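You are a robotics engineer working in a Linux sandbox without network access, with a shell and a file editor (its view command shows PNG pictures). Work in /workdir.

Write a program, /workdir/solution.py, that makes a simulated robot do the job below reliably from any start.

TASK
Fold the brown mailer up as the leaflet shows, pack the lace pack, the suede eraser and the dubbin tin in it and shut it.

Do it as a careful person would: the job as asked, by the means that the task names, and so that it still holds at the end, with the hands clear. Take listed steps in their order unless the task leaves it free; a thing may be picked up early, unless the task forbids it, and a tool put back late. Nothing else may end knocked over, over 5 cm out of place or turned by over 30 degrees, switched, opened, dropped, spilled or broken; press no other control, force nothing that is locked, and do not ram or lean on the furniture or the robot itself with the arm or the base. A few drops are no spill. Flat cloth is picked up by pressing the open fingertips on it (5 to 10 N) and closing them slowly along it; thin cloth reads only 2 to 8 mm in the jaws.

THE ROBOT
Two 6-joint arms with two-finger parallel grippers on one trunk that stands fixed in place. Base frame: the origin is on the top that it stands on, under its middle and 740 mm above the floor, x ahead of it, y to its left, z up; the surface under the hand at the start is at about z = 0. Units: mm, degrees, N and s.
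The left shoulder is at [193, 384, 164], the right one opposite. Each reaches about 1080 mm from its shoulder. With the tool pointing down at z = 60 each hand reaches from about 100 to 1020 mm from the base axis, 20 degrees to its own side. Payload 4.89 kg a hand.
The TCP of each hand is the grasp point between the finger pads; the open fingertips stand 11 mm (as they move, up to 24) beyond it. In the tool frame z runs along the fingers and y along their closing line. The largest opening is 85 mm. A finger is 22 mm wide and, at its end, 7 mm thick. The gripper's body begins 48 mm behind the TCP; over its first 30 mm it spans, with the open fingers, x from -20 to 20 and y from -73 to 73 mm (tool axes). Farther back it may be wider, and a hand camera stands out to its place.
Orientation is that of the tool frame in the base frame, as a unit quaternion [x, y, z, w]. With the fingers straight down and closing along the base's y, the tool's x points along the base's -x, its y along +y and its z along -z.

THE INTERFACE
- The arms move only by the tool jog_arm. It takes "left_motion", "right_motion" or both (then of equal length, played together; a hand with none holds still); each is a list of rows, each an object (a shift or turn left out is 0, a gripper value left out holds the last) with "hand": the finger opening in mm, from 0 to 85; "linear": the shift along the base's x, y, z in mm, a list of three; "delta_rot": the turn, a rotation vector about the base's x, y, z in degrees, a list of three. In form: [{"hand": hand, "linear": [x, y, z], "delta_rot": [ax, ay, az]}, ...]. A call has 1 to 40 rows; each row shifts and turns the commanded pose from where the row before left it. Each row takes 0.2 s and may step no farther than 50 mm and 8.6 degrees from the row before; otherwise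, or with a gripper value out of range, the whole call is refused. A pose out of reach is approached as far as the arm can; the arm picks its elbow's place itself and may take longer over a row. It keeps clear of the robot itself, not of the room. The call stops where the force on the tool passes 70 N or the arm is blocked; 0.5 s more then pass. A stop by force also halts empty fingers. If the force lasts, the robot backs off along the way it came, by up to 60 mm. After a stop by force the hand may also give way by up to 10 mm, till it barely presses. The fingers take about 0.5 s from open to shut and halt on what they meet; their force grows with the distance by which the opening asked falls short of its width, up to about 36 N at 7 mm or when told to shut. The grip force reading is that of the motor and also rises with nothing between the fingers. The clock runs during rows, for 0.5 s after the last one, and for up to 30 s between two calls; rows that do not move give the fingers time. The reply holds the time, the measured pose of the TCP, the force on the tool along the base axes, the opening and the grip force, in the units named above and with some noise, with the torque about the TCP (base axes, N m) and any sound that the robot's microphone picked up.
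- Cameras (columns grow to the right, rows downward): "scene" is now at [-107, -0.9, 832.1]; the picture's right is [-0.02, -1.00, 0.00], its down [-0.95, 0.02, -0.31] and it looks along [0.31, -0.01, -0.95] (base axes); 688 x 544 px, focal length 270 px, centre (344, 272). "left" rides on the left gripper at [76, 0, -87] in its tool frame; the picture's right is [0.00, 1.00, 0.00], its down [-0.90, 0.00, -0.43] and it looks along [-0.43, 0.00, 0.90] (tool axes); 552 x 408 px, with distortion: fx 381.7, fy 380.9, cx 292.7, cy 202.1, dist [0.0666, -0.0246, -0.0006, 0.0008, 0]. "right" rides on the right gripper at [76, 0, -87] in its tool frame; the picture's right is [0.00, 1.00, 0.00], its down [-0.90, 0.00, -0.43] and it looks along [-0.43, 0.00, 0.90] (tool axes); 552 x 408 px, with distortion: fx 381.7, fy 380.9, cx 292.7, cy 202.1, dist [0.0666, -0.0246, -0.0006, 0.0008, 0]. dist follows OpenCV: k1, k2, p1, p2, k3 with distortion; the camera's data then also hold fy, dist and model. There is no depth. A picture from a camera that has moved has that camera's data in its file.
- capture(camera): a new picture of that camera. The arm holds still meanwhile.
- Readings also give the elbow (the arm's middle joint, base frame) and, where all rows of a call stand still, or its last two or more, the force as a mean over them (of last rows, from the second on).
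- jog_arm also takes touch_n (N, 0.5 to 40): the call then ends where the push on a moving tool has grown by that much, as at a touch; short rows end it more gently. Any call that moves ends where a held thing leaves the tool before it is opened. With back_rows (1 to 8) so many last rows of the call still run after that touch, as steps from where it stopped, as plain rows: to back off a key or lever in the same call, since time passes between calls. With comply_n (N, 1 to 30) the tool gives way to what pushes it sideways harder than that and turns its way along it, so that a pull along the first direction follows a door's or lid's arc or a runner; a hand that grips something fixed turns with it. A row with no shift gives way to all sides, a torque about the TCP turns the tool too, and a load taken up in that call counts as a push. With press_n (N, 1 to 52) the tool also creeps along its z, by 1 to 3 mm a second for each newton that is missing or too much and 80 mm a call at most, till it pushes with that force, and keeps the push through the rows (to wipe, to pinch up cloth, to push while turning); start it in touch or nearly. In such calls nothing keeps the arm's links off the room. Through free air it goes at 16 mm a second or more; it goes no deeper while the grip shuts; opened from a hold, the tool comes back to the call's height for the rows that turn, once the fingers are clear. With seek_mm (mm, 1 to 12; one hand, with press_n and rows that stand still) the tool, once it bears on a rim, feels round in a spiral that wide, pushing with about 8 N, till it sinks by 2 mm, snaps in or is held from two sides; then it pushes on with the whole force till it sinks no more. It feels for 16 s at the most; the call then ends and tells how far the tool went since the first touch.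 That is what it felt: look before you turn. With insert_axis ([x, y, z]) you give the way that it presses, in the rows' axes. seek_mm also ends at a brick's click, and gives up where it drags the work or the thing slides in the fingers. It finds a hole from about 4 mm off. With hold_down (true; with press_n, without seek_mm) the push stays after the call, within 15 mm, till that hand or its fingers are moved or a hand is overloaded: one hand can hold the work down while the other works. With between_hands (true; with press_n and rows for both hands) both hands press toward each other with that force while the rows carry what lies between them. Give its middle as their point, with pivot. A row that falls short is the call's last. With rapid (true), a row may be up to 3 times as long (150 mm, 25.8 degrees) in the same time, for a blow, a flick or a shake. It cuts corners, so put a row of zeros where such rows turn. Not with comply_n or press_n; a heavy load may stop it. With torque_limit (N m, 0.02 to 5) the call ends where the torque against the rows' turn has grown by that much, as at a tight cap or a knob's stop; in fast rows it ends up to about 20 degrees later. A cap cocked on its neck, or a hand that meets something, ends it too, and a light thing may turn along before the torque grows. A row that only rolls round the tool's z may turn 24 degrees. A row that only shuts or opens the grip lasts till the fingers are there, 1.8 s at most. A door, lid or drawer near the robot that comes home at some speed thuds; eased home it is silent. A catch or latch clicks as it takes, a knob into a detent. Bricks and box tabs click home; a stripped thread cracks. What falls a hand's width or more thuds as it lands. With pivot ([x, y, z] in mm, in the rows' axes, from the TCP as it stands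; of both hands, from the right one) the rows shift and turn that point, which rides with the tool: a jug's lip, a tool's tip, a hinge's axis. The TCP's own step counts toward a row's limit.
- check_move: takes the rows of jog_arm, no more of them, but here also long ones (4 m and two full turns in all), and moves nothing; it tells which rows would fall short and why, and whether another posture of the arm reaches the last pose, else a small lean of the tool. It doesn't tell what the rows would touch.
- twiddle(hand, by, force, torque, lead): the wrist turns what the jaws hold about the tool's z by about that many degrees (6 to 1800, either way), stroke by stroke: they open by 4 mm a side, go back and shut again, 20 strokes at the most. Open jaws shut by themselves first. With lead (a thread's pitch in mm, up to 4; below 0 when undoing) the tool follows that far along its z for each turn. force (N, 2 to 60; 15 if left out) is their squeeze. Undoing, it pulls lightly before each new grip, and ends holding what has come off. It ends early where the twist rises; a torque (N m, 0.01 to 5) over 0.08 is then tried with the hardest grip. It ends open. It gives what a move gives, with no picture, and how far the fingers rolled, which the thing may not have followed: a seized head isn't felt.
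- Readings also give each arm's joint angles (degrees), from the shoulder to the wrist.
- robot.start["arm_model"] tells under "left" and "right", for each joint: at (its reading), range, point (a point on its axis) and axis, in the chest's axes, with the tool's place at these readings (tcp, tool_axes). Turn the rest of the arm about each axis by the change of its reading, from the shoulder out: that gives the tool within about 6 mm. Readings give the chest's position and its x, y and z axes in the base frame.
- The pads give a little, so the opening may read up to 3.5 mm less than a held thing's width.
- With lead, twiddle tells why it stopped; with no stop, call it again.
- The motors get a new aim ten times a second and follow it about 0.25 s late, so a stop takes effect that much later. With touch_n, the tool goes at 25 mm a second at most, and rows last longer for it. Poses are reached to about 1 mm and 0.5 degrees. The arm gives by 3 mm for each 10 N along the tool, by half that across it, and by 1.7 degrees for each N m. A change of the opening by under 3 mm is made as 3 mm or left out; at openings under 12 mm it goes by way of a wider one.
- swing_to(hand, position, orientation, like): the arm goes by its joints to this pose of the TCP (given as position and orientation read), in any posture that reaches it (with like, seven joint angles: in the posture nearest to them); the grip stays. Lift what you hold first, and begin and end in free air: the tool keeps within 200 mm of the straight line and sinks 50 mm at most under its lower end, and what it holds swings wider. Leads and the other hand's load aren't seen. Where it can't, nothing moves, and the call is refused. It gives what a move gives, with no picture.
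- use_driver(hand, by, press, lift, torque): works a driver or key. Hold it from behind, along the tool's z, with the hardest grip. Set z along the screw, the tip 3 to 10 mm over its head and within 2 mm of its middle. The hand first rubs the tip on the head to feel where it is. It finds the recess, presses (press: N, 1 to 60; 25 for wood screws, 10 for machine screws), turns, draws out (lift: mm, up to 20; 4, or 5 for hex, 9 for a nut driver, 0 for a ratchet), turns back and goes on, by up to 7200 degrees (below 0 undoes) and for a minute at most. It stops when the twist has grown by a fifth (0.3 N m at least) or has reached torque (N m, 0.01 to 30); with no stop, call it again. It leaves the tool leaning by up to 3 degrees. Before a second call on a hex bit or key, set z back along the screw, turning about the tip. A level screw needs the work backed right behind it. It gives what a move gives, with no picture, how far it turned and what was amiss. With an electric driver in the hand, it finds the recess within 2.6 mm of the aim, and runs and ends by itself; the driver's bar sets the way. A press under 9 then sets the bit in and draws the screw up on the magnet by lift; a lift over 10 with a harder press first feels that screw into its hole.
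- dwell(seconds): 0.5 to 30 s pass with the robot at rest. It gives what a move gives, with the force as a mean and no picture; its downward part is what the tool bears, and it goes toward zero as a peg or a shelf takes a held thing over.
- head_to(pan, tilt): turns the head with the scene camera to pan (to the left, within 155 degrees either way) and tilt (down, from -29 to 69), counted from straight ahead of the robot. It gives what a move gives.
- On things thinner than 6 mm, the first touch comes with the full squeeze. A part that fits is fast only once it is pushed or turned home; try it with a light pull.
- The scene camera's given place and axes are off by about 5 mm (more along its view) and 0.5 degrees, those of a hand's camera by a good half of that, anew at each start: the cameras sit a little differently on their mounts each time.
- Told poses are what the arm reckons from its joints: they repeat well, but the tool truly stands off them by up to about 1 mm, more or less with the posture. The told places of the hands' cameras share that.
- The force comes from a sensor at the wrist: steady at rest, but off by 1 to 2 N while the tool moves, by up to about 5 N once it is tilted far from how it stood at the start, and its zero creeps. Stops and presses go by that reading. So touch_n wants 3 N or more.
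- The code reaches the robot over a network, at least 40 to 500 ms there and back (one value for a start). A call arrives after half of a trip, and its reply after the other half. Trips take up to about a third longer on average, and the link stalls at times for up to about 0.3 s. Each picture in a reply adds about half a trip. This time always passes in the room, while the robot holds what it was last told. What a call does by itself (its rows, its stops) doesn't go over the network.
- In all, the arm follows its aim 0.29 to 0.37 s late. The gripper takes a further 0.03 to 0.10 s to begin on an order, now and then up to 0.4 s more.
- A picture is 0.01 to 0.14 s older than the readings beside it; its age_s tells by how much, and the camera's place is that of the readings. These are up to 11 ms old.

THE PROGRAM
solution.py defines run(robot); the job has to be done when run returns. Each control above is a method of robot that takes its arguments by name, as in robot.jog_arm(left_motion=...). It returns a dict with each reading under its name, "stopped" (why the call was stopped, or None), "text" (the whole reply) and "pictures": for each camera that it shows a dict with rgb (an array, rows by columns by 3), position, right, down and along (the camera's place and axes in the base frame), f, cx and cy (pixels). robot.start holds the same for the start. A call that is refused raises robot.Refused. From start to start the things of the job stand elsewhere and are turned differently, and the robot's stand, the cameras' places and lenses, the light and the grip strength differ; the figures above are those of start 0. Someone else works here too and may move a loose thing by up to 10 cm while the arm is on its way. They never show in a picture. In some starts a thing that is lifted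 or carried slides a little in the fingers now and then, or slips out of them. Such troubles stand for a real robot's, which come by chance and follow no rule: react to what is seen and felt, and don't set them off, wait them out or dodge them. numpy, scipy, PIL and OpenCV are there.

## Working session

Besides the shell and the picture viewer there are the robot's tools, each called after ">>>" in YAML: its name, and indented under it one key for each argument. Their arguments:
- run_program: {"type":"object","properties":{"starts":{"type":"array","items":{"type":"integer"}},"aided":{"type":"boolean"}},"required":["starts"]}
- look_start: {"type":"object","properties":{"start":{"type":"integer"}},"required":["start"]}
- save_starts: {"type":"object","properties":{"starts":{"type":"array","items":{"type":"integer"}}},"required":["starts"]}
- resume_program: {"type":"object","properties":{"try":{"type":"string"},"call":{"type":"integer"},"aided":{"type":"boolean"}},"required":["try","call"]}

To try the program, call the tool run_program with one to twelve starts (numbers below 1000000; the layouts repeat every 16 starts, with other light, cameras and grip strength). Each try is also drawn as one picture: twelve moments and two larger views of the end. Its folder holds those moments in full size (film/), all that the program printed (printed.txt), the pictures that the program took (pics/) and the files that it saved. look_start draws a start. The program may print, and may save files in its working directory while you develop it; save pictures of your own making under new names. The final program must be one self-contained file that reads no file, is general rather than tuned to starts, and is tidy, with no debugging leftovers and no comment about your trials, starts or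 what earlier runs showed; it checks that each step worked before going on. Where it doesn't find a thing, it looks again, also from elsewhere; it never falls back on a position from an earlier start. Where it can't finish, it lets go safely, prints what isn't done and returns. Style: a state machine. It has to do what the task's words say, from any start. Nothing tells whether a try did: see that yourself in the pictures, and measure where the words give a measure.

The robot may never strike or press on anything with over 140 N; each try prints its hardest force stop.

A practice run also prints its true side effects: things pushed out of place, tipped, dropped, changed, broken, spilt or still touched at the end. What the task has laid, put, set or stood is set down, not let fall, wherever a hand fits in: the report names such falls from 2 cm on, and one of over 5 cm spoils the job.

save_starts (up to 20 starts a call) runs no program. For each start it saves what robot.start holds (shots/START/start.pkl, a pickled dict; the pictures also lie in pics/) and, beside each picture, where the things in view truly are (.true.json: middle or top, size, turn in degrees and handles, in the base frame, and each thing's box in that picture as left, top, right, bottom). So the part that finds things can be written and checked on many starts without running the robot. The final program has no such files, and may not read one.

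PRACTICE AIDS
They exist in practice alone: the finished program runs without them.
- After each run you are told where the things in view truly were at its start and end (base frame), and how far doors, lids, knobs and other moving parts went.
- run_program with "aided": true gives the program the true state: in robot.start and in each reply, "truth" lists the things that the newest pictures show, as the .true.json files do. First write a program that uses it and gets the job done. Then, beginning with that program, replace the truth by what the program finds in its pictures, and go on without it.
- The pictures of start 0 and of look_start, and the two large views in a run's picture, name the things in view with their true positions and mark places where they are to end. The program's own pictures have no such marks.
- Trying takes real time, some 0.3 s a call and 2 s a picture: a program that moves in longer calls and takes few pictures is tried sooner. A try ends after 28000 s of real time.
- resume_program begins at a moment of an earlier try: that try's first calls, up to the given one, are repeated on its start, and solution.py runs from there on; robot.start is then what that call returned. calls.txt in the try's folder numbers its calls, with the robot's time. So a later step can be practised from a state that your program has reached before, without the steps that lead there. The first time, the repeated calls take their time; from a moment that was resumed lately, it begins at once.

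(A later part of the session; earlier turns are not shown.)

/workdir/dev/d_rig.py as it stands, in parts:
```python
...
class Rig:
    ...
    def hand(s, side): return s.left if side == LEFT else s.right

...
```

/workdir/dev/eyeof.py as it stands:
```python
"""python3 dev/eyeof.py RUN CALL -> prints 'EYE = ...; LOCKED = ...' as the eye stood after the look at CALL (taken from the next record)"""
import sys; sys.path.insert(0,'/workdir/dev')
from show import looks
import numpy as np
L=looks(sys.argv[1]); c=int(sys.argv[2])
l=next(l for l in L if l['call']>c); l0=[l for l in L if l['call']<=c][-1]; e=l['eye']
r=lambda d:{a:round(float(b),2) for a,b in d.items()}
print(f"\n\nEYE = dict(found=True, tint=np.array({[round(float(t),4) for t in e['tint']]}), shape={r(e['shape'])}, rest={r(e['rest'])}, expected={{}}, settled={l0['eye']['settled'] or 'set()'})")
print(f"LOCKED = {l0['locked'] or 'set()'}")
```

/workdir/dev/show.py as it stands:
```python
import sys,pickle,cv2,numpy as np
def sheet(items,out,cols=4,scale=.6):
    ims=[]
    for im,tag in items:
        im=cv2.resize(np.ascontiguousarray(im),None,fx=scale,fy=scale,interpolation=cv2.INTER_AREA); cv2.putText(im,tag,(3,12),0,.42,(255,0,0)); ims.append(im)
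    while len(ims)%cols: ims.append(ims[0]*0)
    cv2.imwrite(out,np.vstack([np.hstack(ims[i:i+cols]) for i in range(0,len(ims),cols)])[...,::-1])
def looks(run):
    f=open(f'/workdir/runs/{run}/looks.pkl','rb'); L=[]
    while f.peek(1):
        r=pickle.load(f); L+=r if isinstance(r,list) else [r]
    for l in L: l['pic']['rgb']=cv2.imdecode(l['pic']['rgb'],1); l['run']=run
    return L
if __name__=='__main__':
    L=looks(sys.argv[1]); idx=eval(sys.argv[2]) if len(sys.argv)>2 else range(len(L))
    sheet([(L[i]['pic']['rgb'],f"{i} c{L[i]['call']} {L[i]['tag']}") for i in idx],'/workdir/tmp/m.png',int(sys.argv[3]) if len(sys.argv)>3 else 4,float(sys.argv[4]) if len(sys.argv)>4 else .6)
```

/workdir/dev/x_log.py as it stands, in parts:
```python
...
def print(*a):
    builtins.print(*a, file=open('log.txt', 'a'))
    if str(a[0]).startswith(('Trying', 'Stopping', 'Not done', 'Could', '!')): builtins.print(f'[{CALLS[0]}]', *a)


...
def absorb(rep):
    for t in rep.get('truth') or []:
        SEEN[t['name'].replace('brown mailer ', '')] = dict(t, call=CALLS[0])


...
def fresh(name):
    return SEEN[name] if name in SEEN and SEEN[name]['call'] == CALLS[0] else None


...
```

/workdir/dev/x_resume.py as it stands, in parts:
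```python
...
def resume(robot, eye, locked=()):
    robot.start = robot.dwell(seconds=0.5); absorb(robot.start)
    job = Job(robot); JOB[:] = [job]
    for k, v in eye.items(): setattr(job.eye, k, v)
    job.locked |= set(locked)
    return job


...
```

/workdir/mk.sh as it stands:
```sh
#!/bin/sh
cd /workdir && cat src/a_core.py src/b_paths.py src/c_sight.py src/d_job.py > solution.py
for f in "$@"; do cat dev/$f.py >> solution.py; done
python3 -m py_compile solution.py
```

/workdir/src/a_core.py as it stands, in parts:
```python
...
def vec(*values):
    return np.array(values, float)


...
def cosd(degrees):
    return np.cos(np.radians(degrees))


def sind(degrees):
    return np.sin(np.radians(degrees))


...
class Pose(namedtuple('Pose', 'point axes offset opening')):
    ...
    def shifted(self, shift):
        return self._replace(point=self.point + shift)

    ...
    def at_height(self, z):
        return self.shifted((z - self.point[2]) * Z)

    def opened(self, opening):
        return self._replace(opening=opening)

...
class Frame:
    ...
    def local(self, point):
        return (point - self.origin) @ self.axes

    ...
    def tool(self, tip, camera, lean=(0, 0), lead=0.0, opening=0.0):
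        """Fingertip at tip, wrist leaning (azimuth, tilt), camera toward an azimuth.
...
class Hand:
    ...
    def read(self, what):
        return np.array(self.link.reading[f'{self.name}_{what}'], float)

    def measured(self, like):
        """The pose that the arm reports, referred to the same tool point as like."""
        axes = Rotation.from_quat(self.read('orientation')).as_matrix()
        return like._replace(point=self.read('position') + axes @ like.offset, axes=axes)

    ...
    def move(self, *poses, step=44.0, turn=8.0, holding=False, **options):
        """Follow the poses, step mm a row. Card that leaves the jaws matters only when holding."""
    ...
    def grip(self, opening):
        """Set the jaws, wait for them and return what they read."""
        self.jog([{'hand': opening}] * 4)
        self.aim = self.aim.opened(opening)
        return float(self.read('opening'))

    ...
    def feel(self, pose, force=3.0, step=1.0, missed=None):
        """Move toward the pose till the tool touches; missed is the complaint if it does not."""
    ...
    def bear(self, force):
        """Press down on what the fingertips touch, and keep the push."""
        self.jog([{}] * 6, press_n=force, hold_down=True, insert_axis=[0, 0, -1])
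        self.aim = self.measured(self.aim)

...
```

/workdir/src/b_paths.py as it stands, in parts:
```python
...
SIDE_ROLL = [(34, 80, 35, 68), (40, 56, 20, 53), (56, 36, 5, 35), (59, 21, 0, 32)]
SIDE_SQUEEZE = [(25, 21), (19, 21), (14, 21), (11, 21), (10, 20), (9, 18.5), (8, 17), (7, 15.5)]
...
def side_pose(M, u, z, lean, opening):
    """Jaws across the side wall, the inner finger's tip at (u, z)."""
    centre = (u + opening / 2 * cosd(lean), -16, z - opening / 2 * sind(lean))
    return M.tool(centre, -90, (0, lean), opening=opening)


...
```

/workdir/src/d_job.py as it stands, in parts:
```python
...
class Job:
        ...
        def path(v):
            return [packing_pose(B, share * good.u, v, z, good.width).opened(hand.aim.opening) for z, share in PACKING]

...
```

>>> run_program:
  starts: [221,210,217,218,220,211]
  aided: true

```text
start 221: the program ran to its end; ended at 92 s after 38 calls; force stops 0; side effects: none; picture: runs/069_start221/film.png
truly, at the start (base frame, mm): brown mailer middle [145.0, -105.0, 2.0], turned -70.0 degrees; lace pack middle [195.0, 245.0, 12.0], turned -86.0 degrees; brown mailer inside top [149.0, -104.0, 3.0], turned -70.0 degrees; suede eraser middle [139.0, 240.0, 12.0], turned -81.0 degrees; dubbin tin middle [72.0, 233.0, 13.0], turned -84.0 degrees; mailer leaflet middle [546.0, -118.0, 133.0], turned -82.0 degrees; door lever middle [664.0, 661.0, 281.0], turned to -0.0 degrees (shut 0.0, open 40.0); brown mailer tuck flap middle [389.0, -16.0, 2.0], turned to -0.0 degrees (shut 90.0, open 0.0); brown mailer lid middle [311.0, -45.0, 2.0], turned to -0.0 degrees (shut 90.0, open 0.0); brown mailer right lid wing middle [346.0, -143.0, 2.0], turned to 0.0 degrees (shut 90.0, open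 0.0); brown mailer left lid wing middle [273.0, 53.0, 2.0], turned to 0.0 degrees (shut 90.0, open 0.0); brown mailer back wall middle [229.0, -75.0, 2.0], turned to -0.0 degrees (shut 90.0, open 0.0); brown mailer right back ear middle [264.0, -176.0, 2.0], turned to 0.0 degrees (shut 90.0, open 0.0); orange t-shirt middle [351.0, 300.0, 30.0], its own corners (two of the hem, then the upper outer ends) [[274.0, 321.0, 2.0], [340.0, 271.0, 4.0], [339.0, 214.0, 1.0], [296.0, 389.0, 1.0]], the middle of its top edge [450.0, 275.0, 9.0], 18% lying open; brown mailer left back ear middle [190.0, 26.0, 2.0], turned to 0.0 degrees (shut 90.0, open 0.0); brown mailer right outer wall middle [188.0, -224.0, 2.0], turned to -0.0 degrees (shut 90.0, open 0.0)
truly, at the end (base frame, mm): brown mailer middle [145.0, -104.0, 2.0], turned -71.0 degrees; lace pack middle [195.0, 245.0, 12.0], turned -86.0 degrees; brown mailer inside top [149.0, -103.0, 3.0], turned -71.0 degrees; suede eraser middle [139.0, 240.0, 12.0], turned -81.0 degrees; dubbin tin middle [72.0, 233.0, 13.0], turned -84.0 degrees; brown mailer tuck flap middle [345.0, -37.0, 135.0], turned to 1.1 degrees (shut 90.0, open 0.0); brown mailer lid middle [285.0, -57.0, 81.0], turned to 0.6 degrees (shut 90.0, open 0.0); brown mailer right lid wing middle [317.0, -157.0, 80.0], turned to 0.0 degrees (shut 90.0, open 0.0); brown mailer left lid wing middle [251.0, 42.0, 80.0], turned to -0.0 degrees (shut 90.0, open 0.0); orange t-shirt middle [351.0, 300.0, 30.0], its own corners (two of the hem, then the upper outer ends) [[274.0, 321.0, 2.0], [340.0, 271.0, 4.0], [339.0, 214.0, 1.0], [296.0, 389.0, 1.0]], the middle of its top edge [450.0, 275.0, 9.0], 18% lying open; brown mailer back wall middle [221.0,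 -79.0, 25.0], turned to 39.3 degrees (shut 90.0, open 0.0); brown mailer right back ear middle [254.0, -181.0, 24.0], turned to 0.0 degrees (shut 90.0, open 0.0); brown mailer left back ear middle [186.0, 23.0, 24.0], turned to -0.0 degrees (shut 90.0, open 0.0); brown mailer right outer wall middle [185.0, -224.0, 2.0], turned to 0.0 degrees (shut 90.0, open 0.0); brown mailer front wall middle [61.0, -133.0, 2.0], turned to 0.1 degrees (shut 90.0, open 0.0); brown mailer left outer wall middle [105.0, 15.0, 2.0], turned to 0.0 degrees (shut 90.0, open 0.0)
truly, parts that move: door lever turns from 0 (shut) to 40 (open) degrees: -0 at the start, -0 to -0 on the way, -0 at the end; brown mailer tuck flap turns from 90 (shut) to 0 (open) degrees: -0 at the start, -0 to 1.1 on the way, 1.1 at the end; brown mailer lid turns from 90 (shut) to 0 (open) degrees: -0 at the start, -0 to 8.4 on the way, 0.6 at the end; brown mailer right lid wing turns from 90 (shut) to 0 (open) degrees: 0 at the start, 0 to 0 on the way, 0 at the end; brown mailer left lid wing turns from 90 (shut) to 0 (open) degrees: 0 at the start, 0 to 0 on the way, -0 at the end; brown mailer back wall turns from 90 (shut) to 0 (open) degrees: -0 at the start, -0 to 71.7 on the way, 39.3 at the end; brown mailer right back ear turns from 90 (shut) to 0 (open) degrees: 0 at the start, 0 to 0 on the way, 0 at the end; brown mailer left back ear turns from 90 (shut) to 0 (open) degrees: 0 at the start, 0 to 0 on the way, -0 at the end
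lift  BW 40 yaw -72 [ 9.2  0.5 -3.1] [3.6 0.4 1.8]

start 210: the program ran to its end; ended at 104 s after 37 calls; force stops 0; side effects: none; picture: runs/069_start210/film.png
truly, at the start (base frame, mm): brown mailer middle [153.0, -85.0, 2.0], turned -69.0 degrees; lace pack middle [188.0, 237.0, 12.0], turned -96.0 degrees; brown mailer inside top [157.0, -83.0, 3.0], turned -69.0 degrees; suede eraser middle [132.0, 241.0, 12.0], turned -91.0 degrees; dubbin tin middle [65.0, 246.0, 13.0], turned -94.0 degrees; door lever middle [664.0, 661.0, 281.0], turned to -0.0 degrees (shut 0.0, open 40.0); mailer leaflet middle [582.0, -55.0, 133.0], turned -81.0 degrees; brown mailer tuck flap middle [396.0, 8.0, 2.0], turned to -0.0 degrees (shut 90.0, open 0.0); brown mailer lid middle [318.0, -22.0, 2.0], turned to -0.0 degrees (shut 90.0, open 0.0); brown mailer left lid wing middle [280.0, 75.0, 2.0], turned to 0.0 degrees (shut 90.0, open 0.0); orange t-shirt middle [351.0, 300.0, 30.0], its own corners (two of the hem, then the upper outer ends) [[274.0, 321.0, 2.0], [340.0, 271.0, 4.0], [339.0, 214.0, 1.0], [296.0, 389.0, 1.0]], the middle of its top edge [450.0, 275.0, 9.0], 18% lying open; brown mailer right lid wing middle [354.0, -120.0, 2.0], turned to 0.0 degrees (shut 90.0, open 0.0); door middle [664.0, 950.0, 259.0], turned to 0.0 degrees (shut 0.0, open 100.0); brown mailer back wall middle [236.0, -53.0, 2.0], turned to -0.0 degrees (shut 90.0, open 0.0); brown mailer left back ear middle [197.0, 47.0, 2.0], turned to 0.0 degrees (shut 90.0, open 0.0); brown mailer right back ear middle [273.0, -154.0, 2.0], turned to 0.0 degrees (shut 90.0, open 0.0)
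truly, at the end (base frame, mm): brown mailer middle [153.0, -83.0, 2.0], turned -72.0 degrees; lace pack middle [188.0, 237.0, 12.0], turned -96.0 degrees; brown mailer inside top [157.0, -82.0, 3.0], turned -72.0 degrees; suede eraser middle [132.0, 241.0, 12.0], turned -91.0 degrees; dubbin tin middle [65.0, 246.0, 13.0], turned -94.0 degrees; brown mailer tuck flap middle [356.0, -17.0, 133.0], turned to 1.2 degrees (shut 90.0, open 0.0); brown mailer lid middle [295.0, -37.0, 80.0], turned to 0.5 degrees (shut 90.0, open 0.0); brown mailer right lid wing middle [326.0, -137.0, 79.0], turned to 0.0 degrees (shut 90.0, open 0.0); brown mailer left lid wing middle [262.0, 62.0, 79.0], turned to -0.0 degrees (shut 90.0, open 0.0); orange t-shirt middle [351.0, 300.0, 30.0], its own corners (two of the hem, then the upper outer ends) [[274.0, 321.0, 2.0], [340.0, 271.0, 4.0], [339.0, 214.0, 1.0], [296.0, 389.0, 1.0]], the middle of its top edge [450.0, 275.0, 9.0], 18% lying open; brown mailer back wall middle [230.0, -58.0, 25.0], turned to 38.5 degrees (shut 90.0, open 0.0); brown mailer right back ear middle [262.0, -161.0, 24.0], turned to 0.0 degrees (shut 90.0, open 0.0); brown mailer left back ear middle [196.0, 44.0, 24.0], turned to -0.0 degrees (shut 90.0, open 0.0); brown mailer right outer wall middle [192.0, -203.0, 2.0], turned to 0.0 degrees (shut 90.0, open 0.0); brown mailer front wall middle [69.0, -110.0, 2.0], turned to 0.1 degrees (shut 90.0, open 0.0); brown mailer left outer wall middle [114.0, 37.0, 2.0], turned to 0.1 degrees (shut 90.0, open 0.0)
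truly, parts that move: door lever turns from 0 (shut) to 40 (open) degrees: -0 at the start, -0 to -0 on the way, -0 at the end; brown mailer tuck flap turns from 90 (shut) to 0 (open) degrees: -0 at the start, -0 to 1.3 on the way, 1.2 at the end; brown mailer lid turns from 90 (shut) to 0 (open) degrees: -0 at the start, -0 to 8.2 on the way, 0.5 at the end; brown mailer left lid wing turns from 90 (shut) to 0 (open) degrees: 0 at the start, 0 to 0 on the way, -0 at the end; brown mailer right lid wing turns from 90 (shut) to 0 (open) degrees: 0 at the start, 0 to 0 on the way, 0 at the end; door turns from 0 (shut) to 100 (open) degrees: 0 at the start, 0 to 0 on the way, 0 at the end; brown mailer back wall turns from 90 (shut) to 0 (open) degrees: -0 at the start, -0 to 72.3 on the way, 38.5 at the end; brown mailer left back ear turns from 90 (shut) to 0 (open) degrees: 0 at the start, 0 to 0 on the way, -0 at the end
lift  BW 39 yaw -72 [ 9.   0.1 -2.3]

start 217: the program ran to its end; ended at 231 s after 91 calls; force stops 0; side effects: none; picture: runs/069_start217/film.png
truly, at the start (base frame, mm): brown mailer middle [150.0, -106.0, 2.0], turned -107.0 degrees; lace pack middle [159.0, 259.0, 12.0], turned -78.0 degrees; brown mailer inside top [154.0, -107.0, 3.0], turned -107.0 degrees; suede eraser middle [105.0, 246.0, 12.0], turned -73.0 degrees; dubbin tin middle [39.0, 229.0, 13.0], turned -76.0 degrees; door lever middle [664.0, 661.0, 281.0], turned to -0.0 degrees (shut 0.0, open 40.0); mailer leaflet middle [566.0, 18.0, 133.0], turned -85.0 degrees; brown mailer left lid wing middle [348.0, -55.0, 2.0], turned to 0.0 degrees (shut 90.0, open 0.0); brown mailer tuck flap middle [400.0, -180.0, 2.0], turned to -0.0 degrees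 (shut 90.0, open 0.0); brown mailer left back ear middle [265.0, -27.0, 2.0], turned to 0.0 degrees (shut 90.0, open 0.0); brown mailer lid middle [319.0, -156.0, 2.0], turned to -0.0 degrees (shut 90.0, open 0.0); door middle [664.0, 950.0, 259.0], turned to 0.0 degrees (shut 0.0, open 100.0); orange t-shirt middle [351.0, 300.0, 30.0], its own corners (two of the hem, then the upper outer ends) [[274.0, 321.0, 2.0], [340.0, 271.0, 4.0], [339.0, 214.0, 1.0], [296.0, 389.0, 1.0]], the middle of its top edge [450.0, 275.0, 9.0], 18% lying open; brown mailer left inner wall middle [209.0, 93.0, 2.0], turned to 0.0 degrees (shut 90.0, open 0.0); brown mailer left wall top middle [198.0, 54.0, 2.0], turned to 0.0 degrees (shut 90.0, open 0.0); brown mailer back wall middle [236.0, -131.0, 2.0], turned to -0.0 degrees (shut 90.0, open 0.0)
truly, at the end (base frame, mm): brown mailer middle [207.0, -110.0, 2.0], turned -84.0 degrees; lace pack middle [159.0, 259.0, 12.0], turned -78.0 degrees; brown mailer inside top [211.0, -110.0, 3.0], turned -84.0 degrees; suede eraser middle [105.0, 246.0, 12.0], turned -73.0 degrees; dubbin tin middle [39.0, 229.0, 13.0], turned -76.0 degrees; brown mailer tuck flap middle [409.0, -89.0, 144.0], turned to 1.4 degrees (shut 90.0, open 0.0); brown mailer lid middle [349.0, -95.0, 86.0], turned to 0.7 degrees (shut 90.0, open 0.0); orange t-shirt middle [351.0, 300.0, 30.0], its own corners (two of the hem, then the upper outer ends) [[274.0, 321.0, 2.0], [340.0, 271.0, 4.0], [339.0, 214.0, 1.0], [296.0, 389.0, 1.0]], the middle of its top edge [450.0, 275.0, 9.0], 18% lying open; brown mailer right lid wing middle [360.0, -199.0, 86.0], turned to -0.0 degrees (shut 90.0, open 0.0); brown mailer left lid wing middle [337.0, 9.0, 86.0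], turned to -0.0 degrees (shut 90.0, open 0.0); brown mailer back wall middle [286.0, -102.0, 27.0], turned to 42.6 degrees (shut 90.0, open 0.0); brown mailer right back ear middle [296.0, -209.0, 26.0], turned to 0.0 degrees (shut 90.0, open 0.0); brown mailer left back ear middle [273.0, 5.0, 26.0], turned to -0.0 degrees (shut 90.0, open 0.0); brown mailer front wall middle [119.0, -120.0, 2.0], turned to 0.1 degrees (shut 90.0, open 0.0); brown mailer right outer wall middle [220.0, -236.0, 2.0], turned to 0.1 degrees (shut 90.0, open 0.0); brown mailer left outer wall middle [193.0, 15.0, 2.0], turned to 0.0 degrees (shut 90.0, open 0.0)
truly, parts that move: door lever turns from 0 (shut) to 40 (open) degrees: -0 at the start, -0 to -0 on the way, -0 at the end; brown mailer left lid wing turns from 90 (shut) to 0 (open) degrees: 0 at the start, 0 to 0 on the way, -0 at the end; brown mailer tuck flap turns from 90 (shut) to 0 (open) degrees: -0 at the start, -0.4 to 1.6 on the way, 1.4 at the end; brown mailer left back ear turns from 90 (shut) to 0 (open) degrees: 0 at the start, 0 to 0 on the way, -0 at the end; brown mailer lid turns from 90 (shut) to 0 (open) degrees: -0 at the start, -0.6 to 8.9 on the way, 0.7 at the end; door turns from 0 (shut) to 100 (open) degrees: 0 at the start, 0 to 0 on the way, 0 at the end; brown mailer left inner wall turns from 90 (shut) to 0 (open) degrees: 0 at the start, 0 to 0 on the way, -0 at the end; brown mailer left wall top turns from 90 (shut) to 0 (open) degrees: 0 at the start, -0.1 to 0 on the way, 0 at the end
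lift  BW 23 yaw -109 [ 8.1  1.2 -4.1]
raise BW 44 yaw -84 [ 7.5  2.4 -2.8]

start 218: the program ran to its end; ended at 260 s after 91 calls; force stops 0; side effects: none; picture: runs/069_start218/film.png
truly, at the start (base frame, mm): brown mailer middle [101.0, -147.0, 2.0], turned -99.0 degrees; lace pack middle [164.0, 253.0, 12.0], turned -97.0 degrees; brown mailer inside top [105.0, -148.0, 3.0], turned -99.0 degrees; suede eraser middle [109.0, 258.0, 12.0], turned -92.0 degrees; dubbin tin middle [41.0, 264.0, 13.0], turned -95.0 degrees; mailer leaflet middle [597.0, -6.0, 133.0], turned -84.0 degrees; orange t-shirt middle [351.0, 300.0, 30.0], its own corners (two of the hem, then the upper outer ends) [[274.0, 321.0, 2.0], [340.0, 271.0, 4.0], [339.0, 214.0, 1.0], [296.0, 389.0, 1.0]], the middle of its top edge [450.0, 275.0, 9.0], 18% lying open; brown mailer left lid wing middle [291.0, -73.0, 2.0], turned to 0.0 degrees (shut 90.0, open 0.0); brown mailer left back ear middle [205.0, -55.0, 2.0], turned to 0.0 degrees (shut 90.0, open 0.0); brown mailer tuck flap middle [358.0, -189.0, 2.0], turned to -0.0 degrees (shut 90.0, open 0.0); brown mailer lid middle [275.0, -176.0, 2.0], turned to -0.0 degrees (shut 90.0, open 0.0); brown mailer left inner wall middle [134.0, 57.0, 2.0], turned to 0.0 degrees (shut 90.0, open 0.0); brown mailer left wall top middle [128.0, 17.0, 2.0], turned to 0.0 degrees (shut 90.0, open 0.0); brown mailer left outer wall middle [121.0, -23.0, 2.0], turned to -0.0 degrees (shut 90.0, open 0.0); brown mailer back wall middle [189.0, -162.0, 2.0], turned to -0.0 degrees (shut 90.0, open 0.0)
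truly, at the end (base frame, mm): brown mailer middle [207.0, -111.0, 2.0], turned -84.0 degrees; lace pack middle [164.0, 253.0, 12.0], turned -97.0 degrees; brown mailer inside top [211.0, -111.0, 3.0], turned -84.0 degrees; suede eraser middle [109.0, 258.0, 12.0], turned -92.0 degrees; dubbin tin middle [41.0, 264.0, 13.0], turned -95.0 degrees; brown mailer tuck flap middle [407.0, -90.0, 147.0], turned to 1.4 degrees (shut 90.0, open 0.0); brown mailer lid middle [348.0, -96.0, 88.0], turned to 0.7 degrees (shut 90.0, open 0.0); orange t-shirt middle [351.0, 300.0, 30.0], its own corners (two of the hem, then the upper outer ends) [[274.0, 321.0, 2.0], [340.0, 271.0, 4.0], [339.0, 214.0, 1.0], [296.0, 389.0, 1.0]], the middle of its top edge [450.0, 275.0, 9.0], 18% lying open; brown mailer right lid wing middle [358.0, -200.0, 87.0], turned to 0.0 degrees (shut 90.0, open 0.0); brown mailer left lid wing middle [336.0, 8.0, 87.0], turned to -0.0 degrees (shut 90.0, open 0.0); brown mailer back wall middle [285.0, -103.0, 27.0], turned to 43.5 degrees (shut 90.0, open 0.0); brown mailer right back ear middle [296.0, -210.0, 26.0], turned to 0.0 degrees (shut 90.0, open 0.0); brown mailer left back ear middle [273.0, 4.0, 26.0], turned to -0.0 degrees (shut 90.0, open 0.0); brown mailer front wall middle [119.0, -121.0, 2.0], turned to 0.1 degrees (shut 90.0, open 0.0); brown mailer right outer wall middle [220.0, -237.0, 2.0], turned to 0.0 degrees (shut 90.0, open 0.0); brown mailer left outer wall middle [194.0, 14.0, 2.0], turned to 0.0 degrees (shut 90.0, open 0.0)
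truly, parts that move: brown mailer left lid wing turns from 90 (shut) to 0 (open) degrees: 0 at the start, 0 to 0 on the way, -0 at the end; brown mailer left back ear turns from 90 (shut) to 0 (open) degrees: 0 at the start, 0 to 0 on the way, -0 at the end; brown mailer tuck flap turns from 90 (shut) to 0 (open) degrees: -0 at the start, -0 to 1.4 on the way, 1.4 at the end; brown mailer lid turns from 90 (shut) to 0 (open) degrees: -0 at the start, -0.7 to 9.6 on the way, 0.7 at the end; brown mailer left inner wall turns from 90 (shut) to 0 (open) degrees: 0 at the start, 0 to 0 on the way, -0 at the end; brown mailer left wall top turns from 90 (shut) to 0 (open) degrees: 0 at the start, -0.1 to 0 on the way, 0 at the end; brown mailer left outer wall turns from 90 (shut) to 0 (open) degrees: -0 at the start, -0 to 0.5 on the way, 0 at the end; brown mailer back wall turns from 90 (shut) to 0 (open) degrees: -0 at the start, -0 to 100.8 on the way, 43.5 at the end
lift  BW 26 yaw -101 [ 7.8  1.4 -1.5]
raise BW 44 yaw -84 [ 3.6  1.5 -2.5]

start 220: the program ran to its end; ended at 294 s after 120 calls; force stops 0; side effects: none; picture: runs/069_start220/film.png
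truly, at the start (base frame, mm): brown mailer middle [170.0, -10.0, 2.0], turned -122.0 degrees; lace pack middle [164.0, 280.0, 12.0], turned -87.0 degrees; brown mailer inside top [174.0, -12.0, 3.0], turned -122.0 degrees; suede eraser middle [108.0, 275.0, 12.0], turned -82.0 degrees; dubbin tin middle [40.0, 268.0, 13.0], turned -85.0 degrees; door lever middle [664.0, 661.0, 281.0], turned to -0.0 degrees (shut 0.0, open 40.0); mailer leaflet middle [597.0, -64.0, 133.0], turned -84.0 degrees; brown mailer left lid wing middle [374.0, -13.0, 2.0], turned to 0.0 degrees (shut 90.0, open 0.0); brown mailer left back ear middle [301.0, 36.0, 2.0], turned to 0.0 degrees (shut 90.0, open 0.0); brown mailer left inner wall middle [279.0, 166.0, 2.0], turned to 0.0 degrees (shut 90.0, open 0.0); orange t-shirt middle [351.0, 300.0, 30.0], its own corners (two of the hem, then the upper outer ends) [[274.0, 321.0, 2.0], [340.0, 271.0, 4.0], [339.0, 214.0, 1.0], [296.0, 389.0, 1.0]], the middle of its top edge [450.0, 275.0, 9.0], 18% lying open; brown mailer left wall top middle [258.0, 132.0, 2.0], turned to 0.0 degrees (shut 90.0, open 0.0); brown mailer left outer wall middle [236.0, 97.0, 2.0], turned to -0.0 degrees (shut 90.0, open 0.0); brown mailer lid middle [320.0, -103.0, 2.0], turned to -0.0 degrees (shut 90.0, open 0.0); brown mailer tuck flap middle [391.0, -147.0, 2.0], turned to -0.0 degrees (shut 90.0, open 0.0); brown mailer back wall middle [246.0, -57.0, 2.0], turned to -0.0 degrees (shut 90.0, open 0.0)
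truly, at the end (base frame, mm): brown mailer middle [214.0, -106.0, 2.0], turned -84.0 degrees; lace pack middle [164.0, 280.0, 12.0], turned -87.0 degrees; brown mailer inside top [218.0, -106.0, 3.0], turned -84.0 degrees; suede eraser middle [108.0, 275.0, 12.0], turned -82.0 degrees; dubbin tin middle [40.0, 268.0, 13.0], turned -85.0 degrees; brown mailer tuck flap middle [418.0, -86.0, 143.0], turned to 1.4 degrees (shut 90.0, open 0.0); brown mailer lid middle [357.0, -92.0, 86.0], turned to 0.7 degrees (shut 90.0, open 0.0); orange t-shirt middle [351.0, 300.0, 30.0], its own corners (two of the hem, then the upper outer ends) [[274.0, 321.0, 2.0], [340.0, 271.0, 4.0], [339.0, 214.0, 1.0], [296.0, 389.0, 1.0]], the middle of its top edge [450.0, 275.0, 9.0], 18% lying open; brown mailer right lid wing middle [366.0, -196.0, 85.0], turned to -0.0 degrees (shut 90.0, open 0.0); brown mailer left lid wing middle [346.0, 12.0, 85.0], turned to -0.0 degrees (shut 90.0, open 0.0); brown mailer back wall middle [293.0, -98.0, 27.0], turned to 42.0 degrees (shut 90.0, open 0.0); brown mailer right back ear middle [302.0, -205.0, 26.0], turned to 0.0 degrees (shut 90.0, open 0.0); brown mailer left back ear middle [281.0, 9.0, 26.0], turned to -0.0 degrees (shut 90.0, open 0.0); brown mailer front wall middle [125.0, -115.0, 2.0], turned to 0.3 degrees (shut 90.0, open 0.0); brown mailer right outer wall middle [226.0, -231.0, 2.0], turned to 0.1 degrees (shut 90.0, open 0.0); brown mailer left outer wall middle [201.0, 19.0, 2.0], turned to 0.0 degrees (shut 90.0, open 0.0)
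truly, parts that move: door lever turns from 0 (shut) to 40 (open) degrees: -0 at the start, -0 to -0 on the way, -0 at the end; brown mailer left lid wing turns from 90 (shut) to 0 (open) degrees: 0 at the start, 0 to 0 on the way, -0 at the end; brown mailer left back ear turns from 90 (shut) to 0 (open) degrees: 0 at the start, 0 to 0 on the way, -0 at the end; brown mailer left inner wall turns from 90 (shut) to 0 (open) degrees: 0 at the start, 0 to 0 on the way, -0 at the end; brown mailer left wall top turns from 90 (shut) to 0 (open) degrees: 0 at the start, 0 to 0 on the way, 0 at the end; brown mailer left outer wall turns from 90 (shut) to 0 (open) degrees: -0 at the start, -0 to 0.1 on the way, 0 at the end; brown mailer lid turns from 90 (shut) to 0 (open) degrees: -0 at the start, -1.1 to 7.4 on the way, 0.7 at the end; brown mailer tuck flap turns from 90 (shut) to 0 (open) degrees: -0 at the start, -0.4 to 1.6 on the way, 1.4 at the end
lift  BW 15 yaw -125
lift  BW 25 yaw -127 [ 3.  -0.8 -1.3]
raise BW 43 yaw -84 [ 8.1  1.9 -1.7]

start 211: the program ran to its end; ended at 91 s after 38 calls; force stops 0; side effects: none; picture: runs/069_start211/film.png
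truly, at the start (base frame, mm): brown mailer middle [162.0, -84.0, 2.0], turned -58.0 degrees; lace pack middle [153.0, 246.0, 12.0], turned -101.0 degrees; brown mailer inside top [165.0, -82.0, 3.0], turned -58.0 degrees; suede eraser middle [98.0, 255.0, 12.0], turned -96.0 degrees; dubbin tin middle [31.0, 265.0, 13.0], turned -99.0 degrees; mailer leaflet middle [558.0, -74.0, 133.0], turned -95.0 degrees; brown mailer tuck flap middle [383.0, 52.0, 2.0], turned to -0.0 degrees (shut 90.0, open 0.0); brown mailer lid middle [312.0, 8.0, 2.0], turned to -0.0 degrees (shut 90.0, open 0.0); brown mailer right lid wing middle [366.0, -81.0, 2.0], turned to 0.0 degrees (shut 90.0, open 0.0); brown mailer left lid wing middle [256.0, 97.0, 2.0], turned to 0.0 degrees (shut 90.0, open 0.0); brown mailer back wall middle [238.0, -37.0, 2.0], turned to -0.0 degrees (shut 90.0, open 0.0); brown mailer right back ear middle [293.0, -130.0, 2.0], turned to 0.0 degrees (shut 90.0, open 0.0); door lever middle [664.0, 661.0, 281.0], turned to -0.0 degrees (shut 0.0, open 40.0); brown mailer left back ear middle [180.0, 54.0, 2.0], turned to 0.0 degrees (shut 90.0, open 0.0); door middle [664.0, 950.0, 259.0], turned to 0.0 degrees (shut 0.0, open 100.0); orange t-shirt middle [351.0, 300.0, 30.0], its own corners (two of the hem, then the upper outer ends) [[274.0, 321.0, 2.0], [340.0, 271.0, 4.0], [339.0, 214.0, 1.0], [296.0, 389.0, 1.0]], the middle of its top edge [450.0, 275.0, 9.0], 18% lying open
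truly, at the end (base frame, mm): brown mailer middle [162.0, -83.0, 2.0], turned -61.0 degrees; lace pack middle [153.0, 246.0, 12.0], turned -101.0 degrees; brown mailer inside top [165.0, -81.0, 3.0], turned -61.0 degrees; suede eraser middle [98.0, 255.0, 12.0], turned -96.0 degrees; brown mailer tuck flap middle [349.0, 22.0, 132.0], turned to 1.3 degrees (shut 90.0, open 0.0); brown mailer lid middle [292.0, -10.0, 79.0], turned to 0.5 degrees (shut 90.0, open 0.0); brown mailer right lid wing middle [343.0, -102.0, 78.0], turned to 0.0 degrees (shut 90.0, open 0.0); orange t-shirt middle [351.0, 300.0, 30.0], its own corners (two of the hem, then the upper outer ends) [[274.0, 321.0, 2.0], [340.0, 271.0, 4.0], [339.0, 214.0, 1.0], [296.0, 389.0, 1.0]], the middle of its top edge [450.0, 275.0, 9.0], 18% lying open; brown mailer left lid wing middle [240.0, 81.0, 78.0], turned to -0.0 degrees (shut 90.0, open 0.0); brown mailer back wall middle [233.0, -44.0, 25.0], turned to 38.1 degrees (shut 90.0, open 0.0); brown mailer right back ear middle [284.0, -138.0, 24.0], turned to 0.0 degrees (shut 90.0, open 0.0); brown mailer left back ear middle [179.0, 50.0, 24.0], turned to -0.0 degrees (shut 90.0, open 0.0); brown mailer right outer wall middle [224.0, -193.0, 2.0], turned to 0.0 degrees (shut 90.0, open 0.0); brown mailer front wall middle [85.0, -127.0, 2.0], turned to 0.1 degrees (shut 90.0, open 0.0); brown mailer left outer wall middle [100.0, 27.0, 2.0], turned to 0.0 degrees (shut 90.0, open 0.0); brown mailer right wall top middle [244.0, -229.0, 2.0], turned to -0.0 degrees (shut 90.0, open 0.0)
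truly, parts that move: brown mailer tuck flap turns from 90 (shut) to 0 (open) degrees: -0 at the start, -0 to 1.4 on the way, 1.3 at the end; brown mailer lid turns from 90 (shut) to 0 (open) degrees: -0 at the start, -0 to 9.4 on the way, 0.5 at the end; brown mailer right lid wing turns from 90 (shut) to 0 (open) degrees: 0 at the start, 0 to 0 on the way, 0 at the end; brown mailer left lid wing turns from 90 (shut) to 0 (open) degrees: 0 at the start, 0 to 0 on the way, -0 at the end; brown mailer back wall turns from 90 (shut) to 0 (open) degrees: -0 at the start, -0 to 70.2 on the way, 38.1 at the end; brown mailer right back ear turns from 90 (shut) to 0 (open) degrees: 0 at the start, 0 to 0 on the way, 0 at the end; door lever turns from 0 (shut) to 40 (open) degrees: -0 at the start, -0 to -0 on the way, -0 at the end; brown mailer left back ear turns from 90 (shut) to 0 (open) degrees: 0 at the start, 0 to 0 on the way, -0 at the end
lift  BW 39 yaw -61 [ 9.2  1.5 -2.1]
```

```bash
cd /workdir; cp -r src src_ctx11b; ls runs/065_start214/pics | tr '\n' ' ' | cut -c1-900; echo; sed -n 290,350p runs/065_start214/calls.txt | awk '{printf "%s:%s ", $1, $2}'; python3 - <<'EOF'
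import sys; sys.path.insert(0,'/workdir/dev')
from show import looks
import cv2, numpy as np
L=looks('065_start214'); ims=[]
for l in L:
    if l['call'] in (289,320,348,376):
        im=cv2.imdecode(l['pic']['rgb'],1)[...,::-1][60:330,100:480]; ims.append(cv2.resize(im,None,fx=1.6,fy=1.6,interpolation=cv2.INTER_CUBIC))
cv2.imwrite('/workdir/tmp/m.png', np.vstack([np.hstack(ims[:2]),np.hstack(ims[2:])]))
EOF
for d in runs/0{61,65}_*; do echo -n "$(basename $d | cut -c10-):$(grep -c 'lock the left wall:' $d/log.txt)/$(grep -c 'lock the right wall:' $d/log.txt) "; done
```

```text
000_left.json 000_left.png 000_right.json 000_right.png 000_scene.json 000_scene.png 002_right.json 002_right.png 005_right.json 005_right.png 008_right.json 008_right.png 010_right.json 010_right.png 019_right.json 019_right.png 051_right.json 051_right.png 063_right.json 063_right.png 073_right.json 073_right.png 095_right.json 095_right.png 121_right.json 121_right.png 147_right.json 147_right.png 159_right.json 159_right.png 186_right.json 186_right.png 209_right.json 209_right.png 236_right.json 236_right.png 259_right.json 259_right.png 272_right.json 272_right.png 305_right.json 305_right.png 325_right.json 325_right.png 339_right.json 339_right.png 371_right.json 371_right.png 401_right.json 401_right.png 430_right.json 430_right.png 442_right.json 442_right.png 445_right.json 445_right.png 448_right.json 448_right.png 450_right.json 450_right.png 457_right.json 457_right.png 467

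290:790.0 291:793.1 292:796.4 293:798.4 294:802.4 295:807.0 296:810.9 297:820.3 298:821.4 299:823.8 300:825.6 301:828.0 302:829.6 303:831.4 304:833.1 305:834.8 306:836.5 307:838.8 308:841.5 309:846.8 310:848.9 311:850.4 312:852.3 313:855.4 314:856.6 315:858.5 316:860.0 317:862.1 318:864.4 319:867.5 320:867.9 321:871.5 322:874.5 323:877.8 324:879.9 325:883.8 326:891.7 327:893.4 328:895.4 329:897.0 330:898.7 331:900.4 332:902.1 333:903.8 334:905.5 335:907.8 336:910.0 337:915.2 338:917.3 339:918.6 340:920.5 341:923.6 342:924.7 343:926.6 344:928.0 345:930.1 346:932.5 347:935.5 348:935.8 349:939.2 350:942.4 200:1/2 201:1/1 202:1/1 203:1/1 204:1/1 205:1/1 206:1/1 207:1/1 208:1/1 209:1/1 210:1/1 211:2/1 212:1/1 213:1/1 214:1/3 215:1/1 216:1/1 217:1/1 218:1/1 219:1/1 220:1/1 221:1/1 222:1/1 223:1/1 Traceback (most recent call last):
  File "<stdin>", line 7, in <module>
cv2.error: OpenCV(4.12.0) /io/opencv/modules/imgcodecs/src/loadsave.cpp:1268: error: (-215:Assertion failed) buf.checkVector(1, CV_8U) > 0 in function 'imdecode_'
```

View /workdir/tmp/m.png

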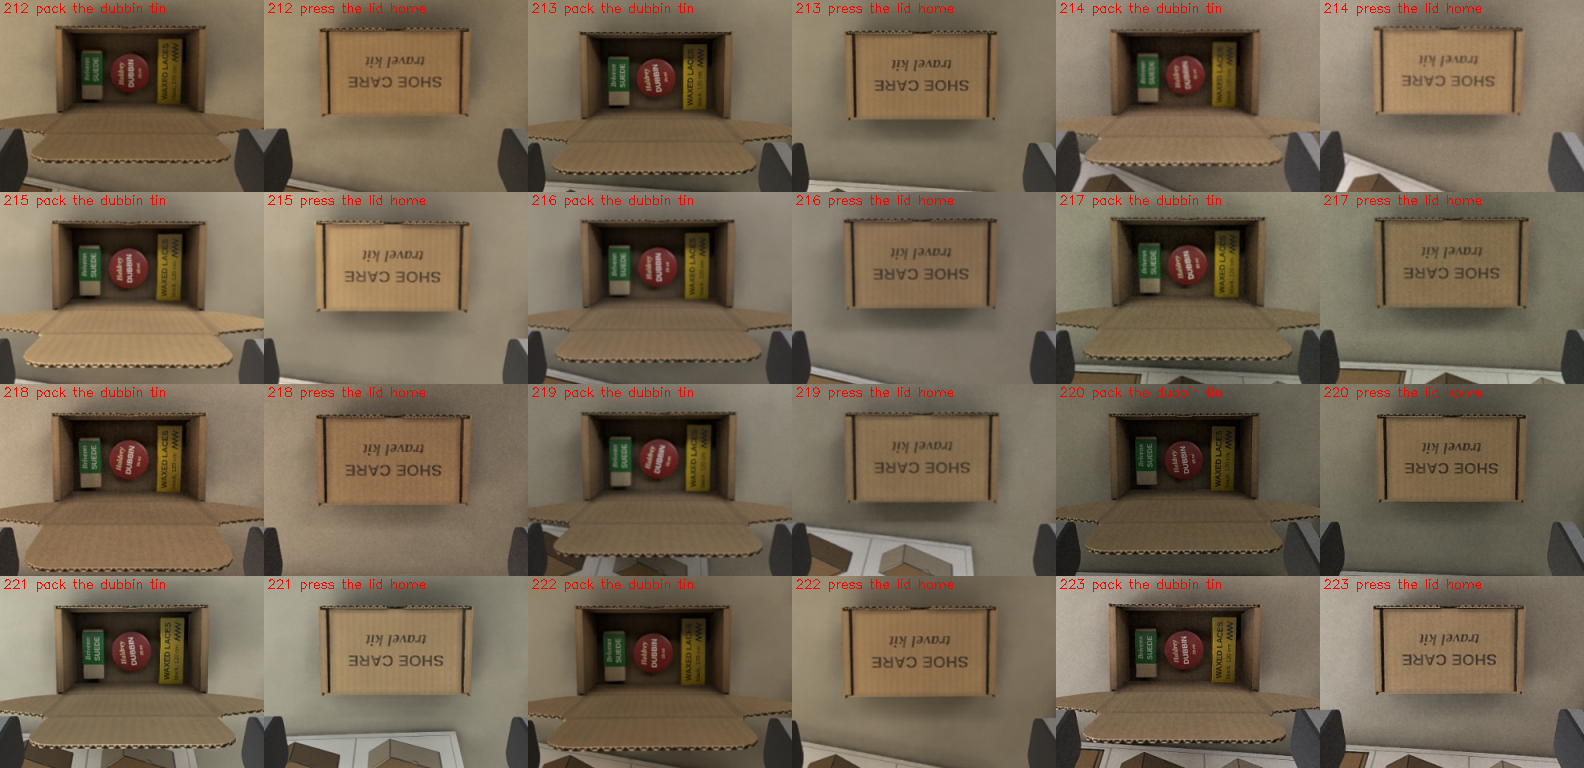

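```bash
cd /workdir; python3 - <<'EOF'
import sys; sys.path.insert(0,'/workdir/dev')
from show import looks
import cv2, numpy as np
ims=[]
for run,tag in (('065_start214','lock the right'),('061_start200','lock the right')):
  for l in looks(run):
    if l['tag'].startswith(tag):
        im=l['pic']['rgb'][...,::-1][60:250,130:290]; im=cv2.resize(im,None,fx=2,fy=2,interpolation=cv2.INTER_CUBIC)
        im=np.uint8(np.clip(im*1.4,0,255)); cv2.putText(im,f"{run[-3:]} {l['call']}",(5,18),0,0.6,(0,0,255),2); ims.append(im)
cv2.imwrite('/workdir/tmp/m.png', np.hstack(ims))
EOF
```

```text
(no output)
```

View /workdir/tmp/m.png

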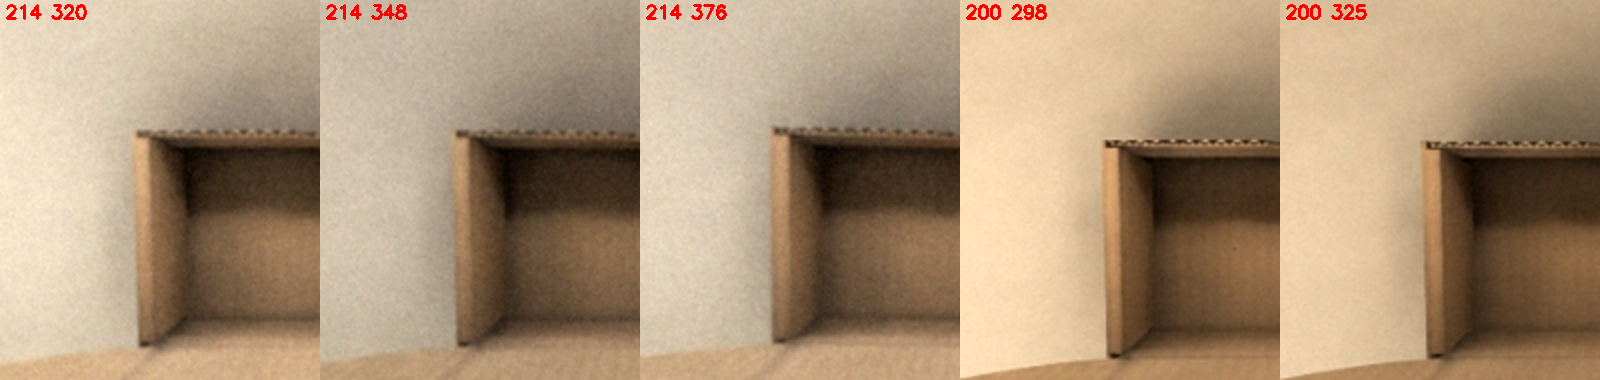

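```bash
cd /workdir; python3 dev/eyeof.py 065_start214 289 > dev/eye214.py; cat > dev/t33.py <<'EOF'


def tr(name):
    t = fresh(name); return t['now'] if t else np.nan

def log(job, tag):
    R, M = job.right, job.box; t = fresh('brown mailer'); iw = fresh('right inner wall')
    o, a, i = tr('right outer wall'), tr('right wall top'), tr('right inner wall')
    u = 88 + 76 * cosd(o) + 6.5 * cosd(o + a) + 76.5 * cosd(o + a + i); z = 1.6 + 76 * sind(o) + 6.5 * sind(o + a) + 76.5 * sind(o + a + i)
    builtins.print(tag, 'tip', M.local(R.measured(R.aim).point), 'F', R.read('wrist_force') @ M.axes, 'op', R.read('opening'), 'g', R.read('grasp_force'),
        f'O{o:.1f} T{a:.1f} I{i:.1f} tab {u:.1f},{z:.1f} BW{tr("back wall"):.1f} FW{tr("front wall"):.1f} BE{tr("right back ear"):.1f} FE{tr("right front ear"):.1f} clicks {job.link.clicks}', t and M.local(vec(*t['centre']))[:2])

def run(robot):
    job = resume(robot, EYE, LOCKED); hand, M = job.right, job.box
    hand.aim = side_pose(M, *SIDE_ROLL[-1]); absorb(robot.capture(camera='right')); log(job, 'start')
    for opening, z in SIDE_SQUEEZE:
        hand.aim = hand.aim.opened(opening)
        hand.move(*[side_pose(M, 89.5 - (max(opening + 1, 9.5) + opening) / 2, z, 0, opening)] * 4, step=3); log(job, opening)
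    hand.grip(22); log(job, 'open')
    top = M.tool((85, -12, 80), -90)
    hand.move(hand.aim.at_height(100), top.at_height(100), step=20)
    hand.feel(top.shifted(-8 * Z)); log(job, 'touch')
    for f in (15, 25, 35):
        hand.bear(f); log(job, f'bear{f}')
EOF
./mk.sh x_log x_resume eye214 t33
```

```text
(no output)
```

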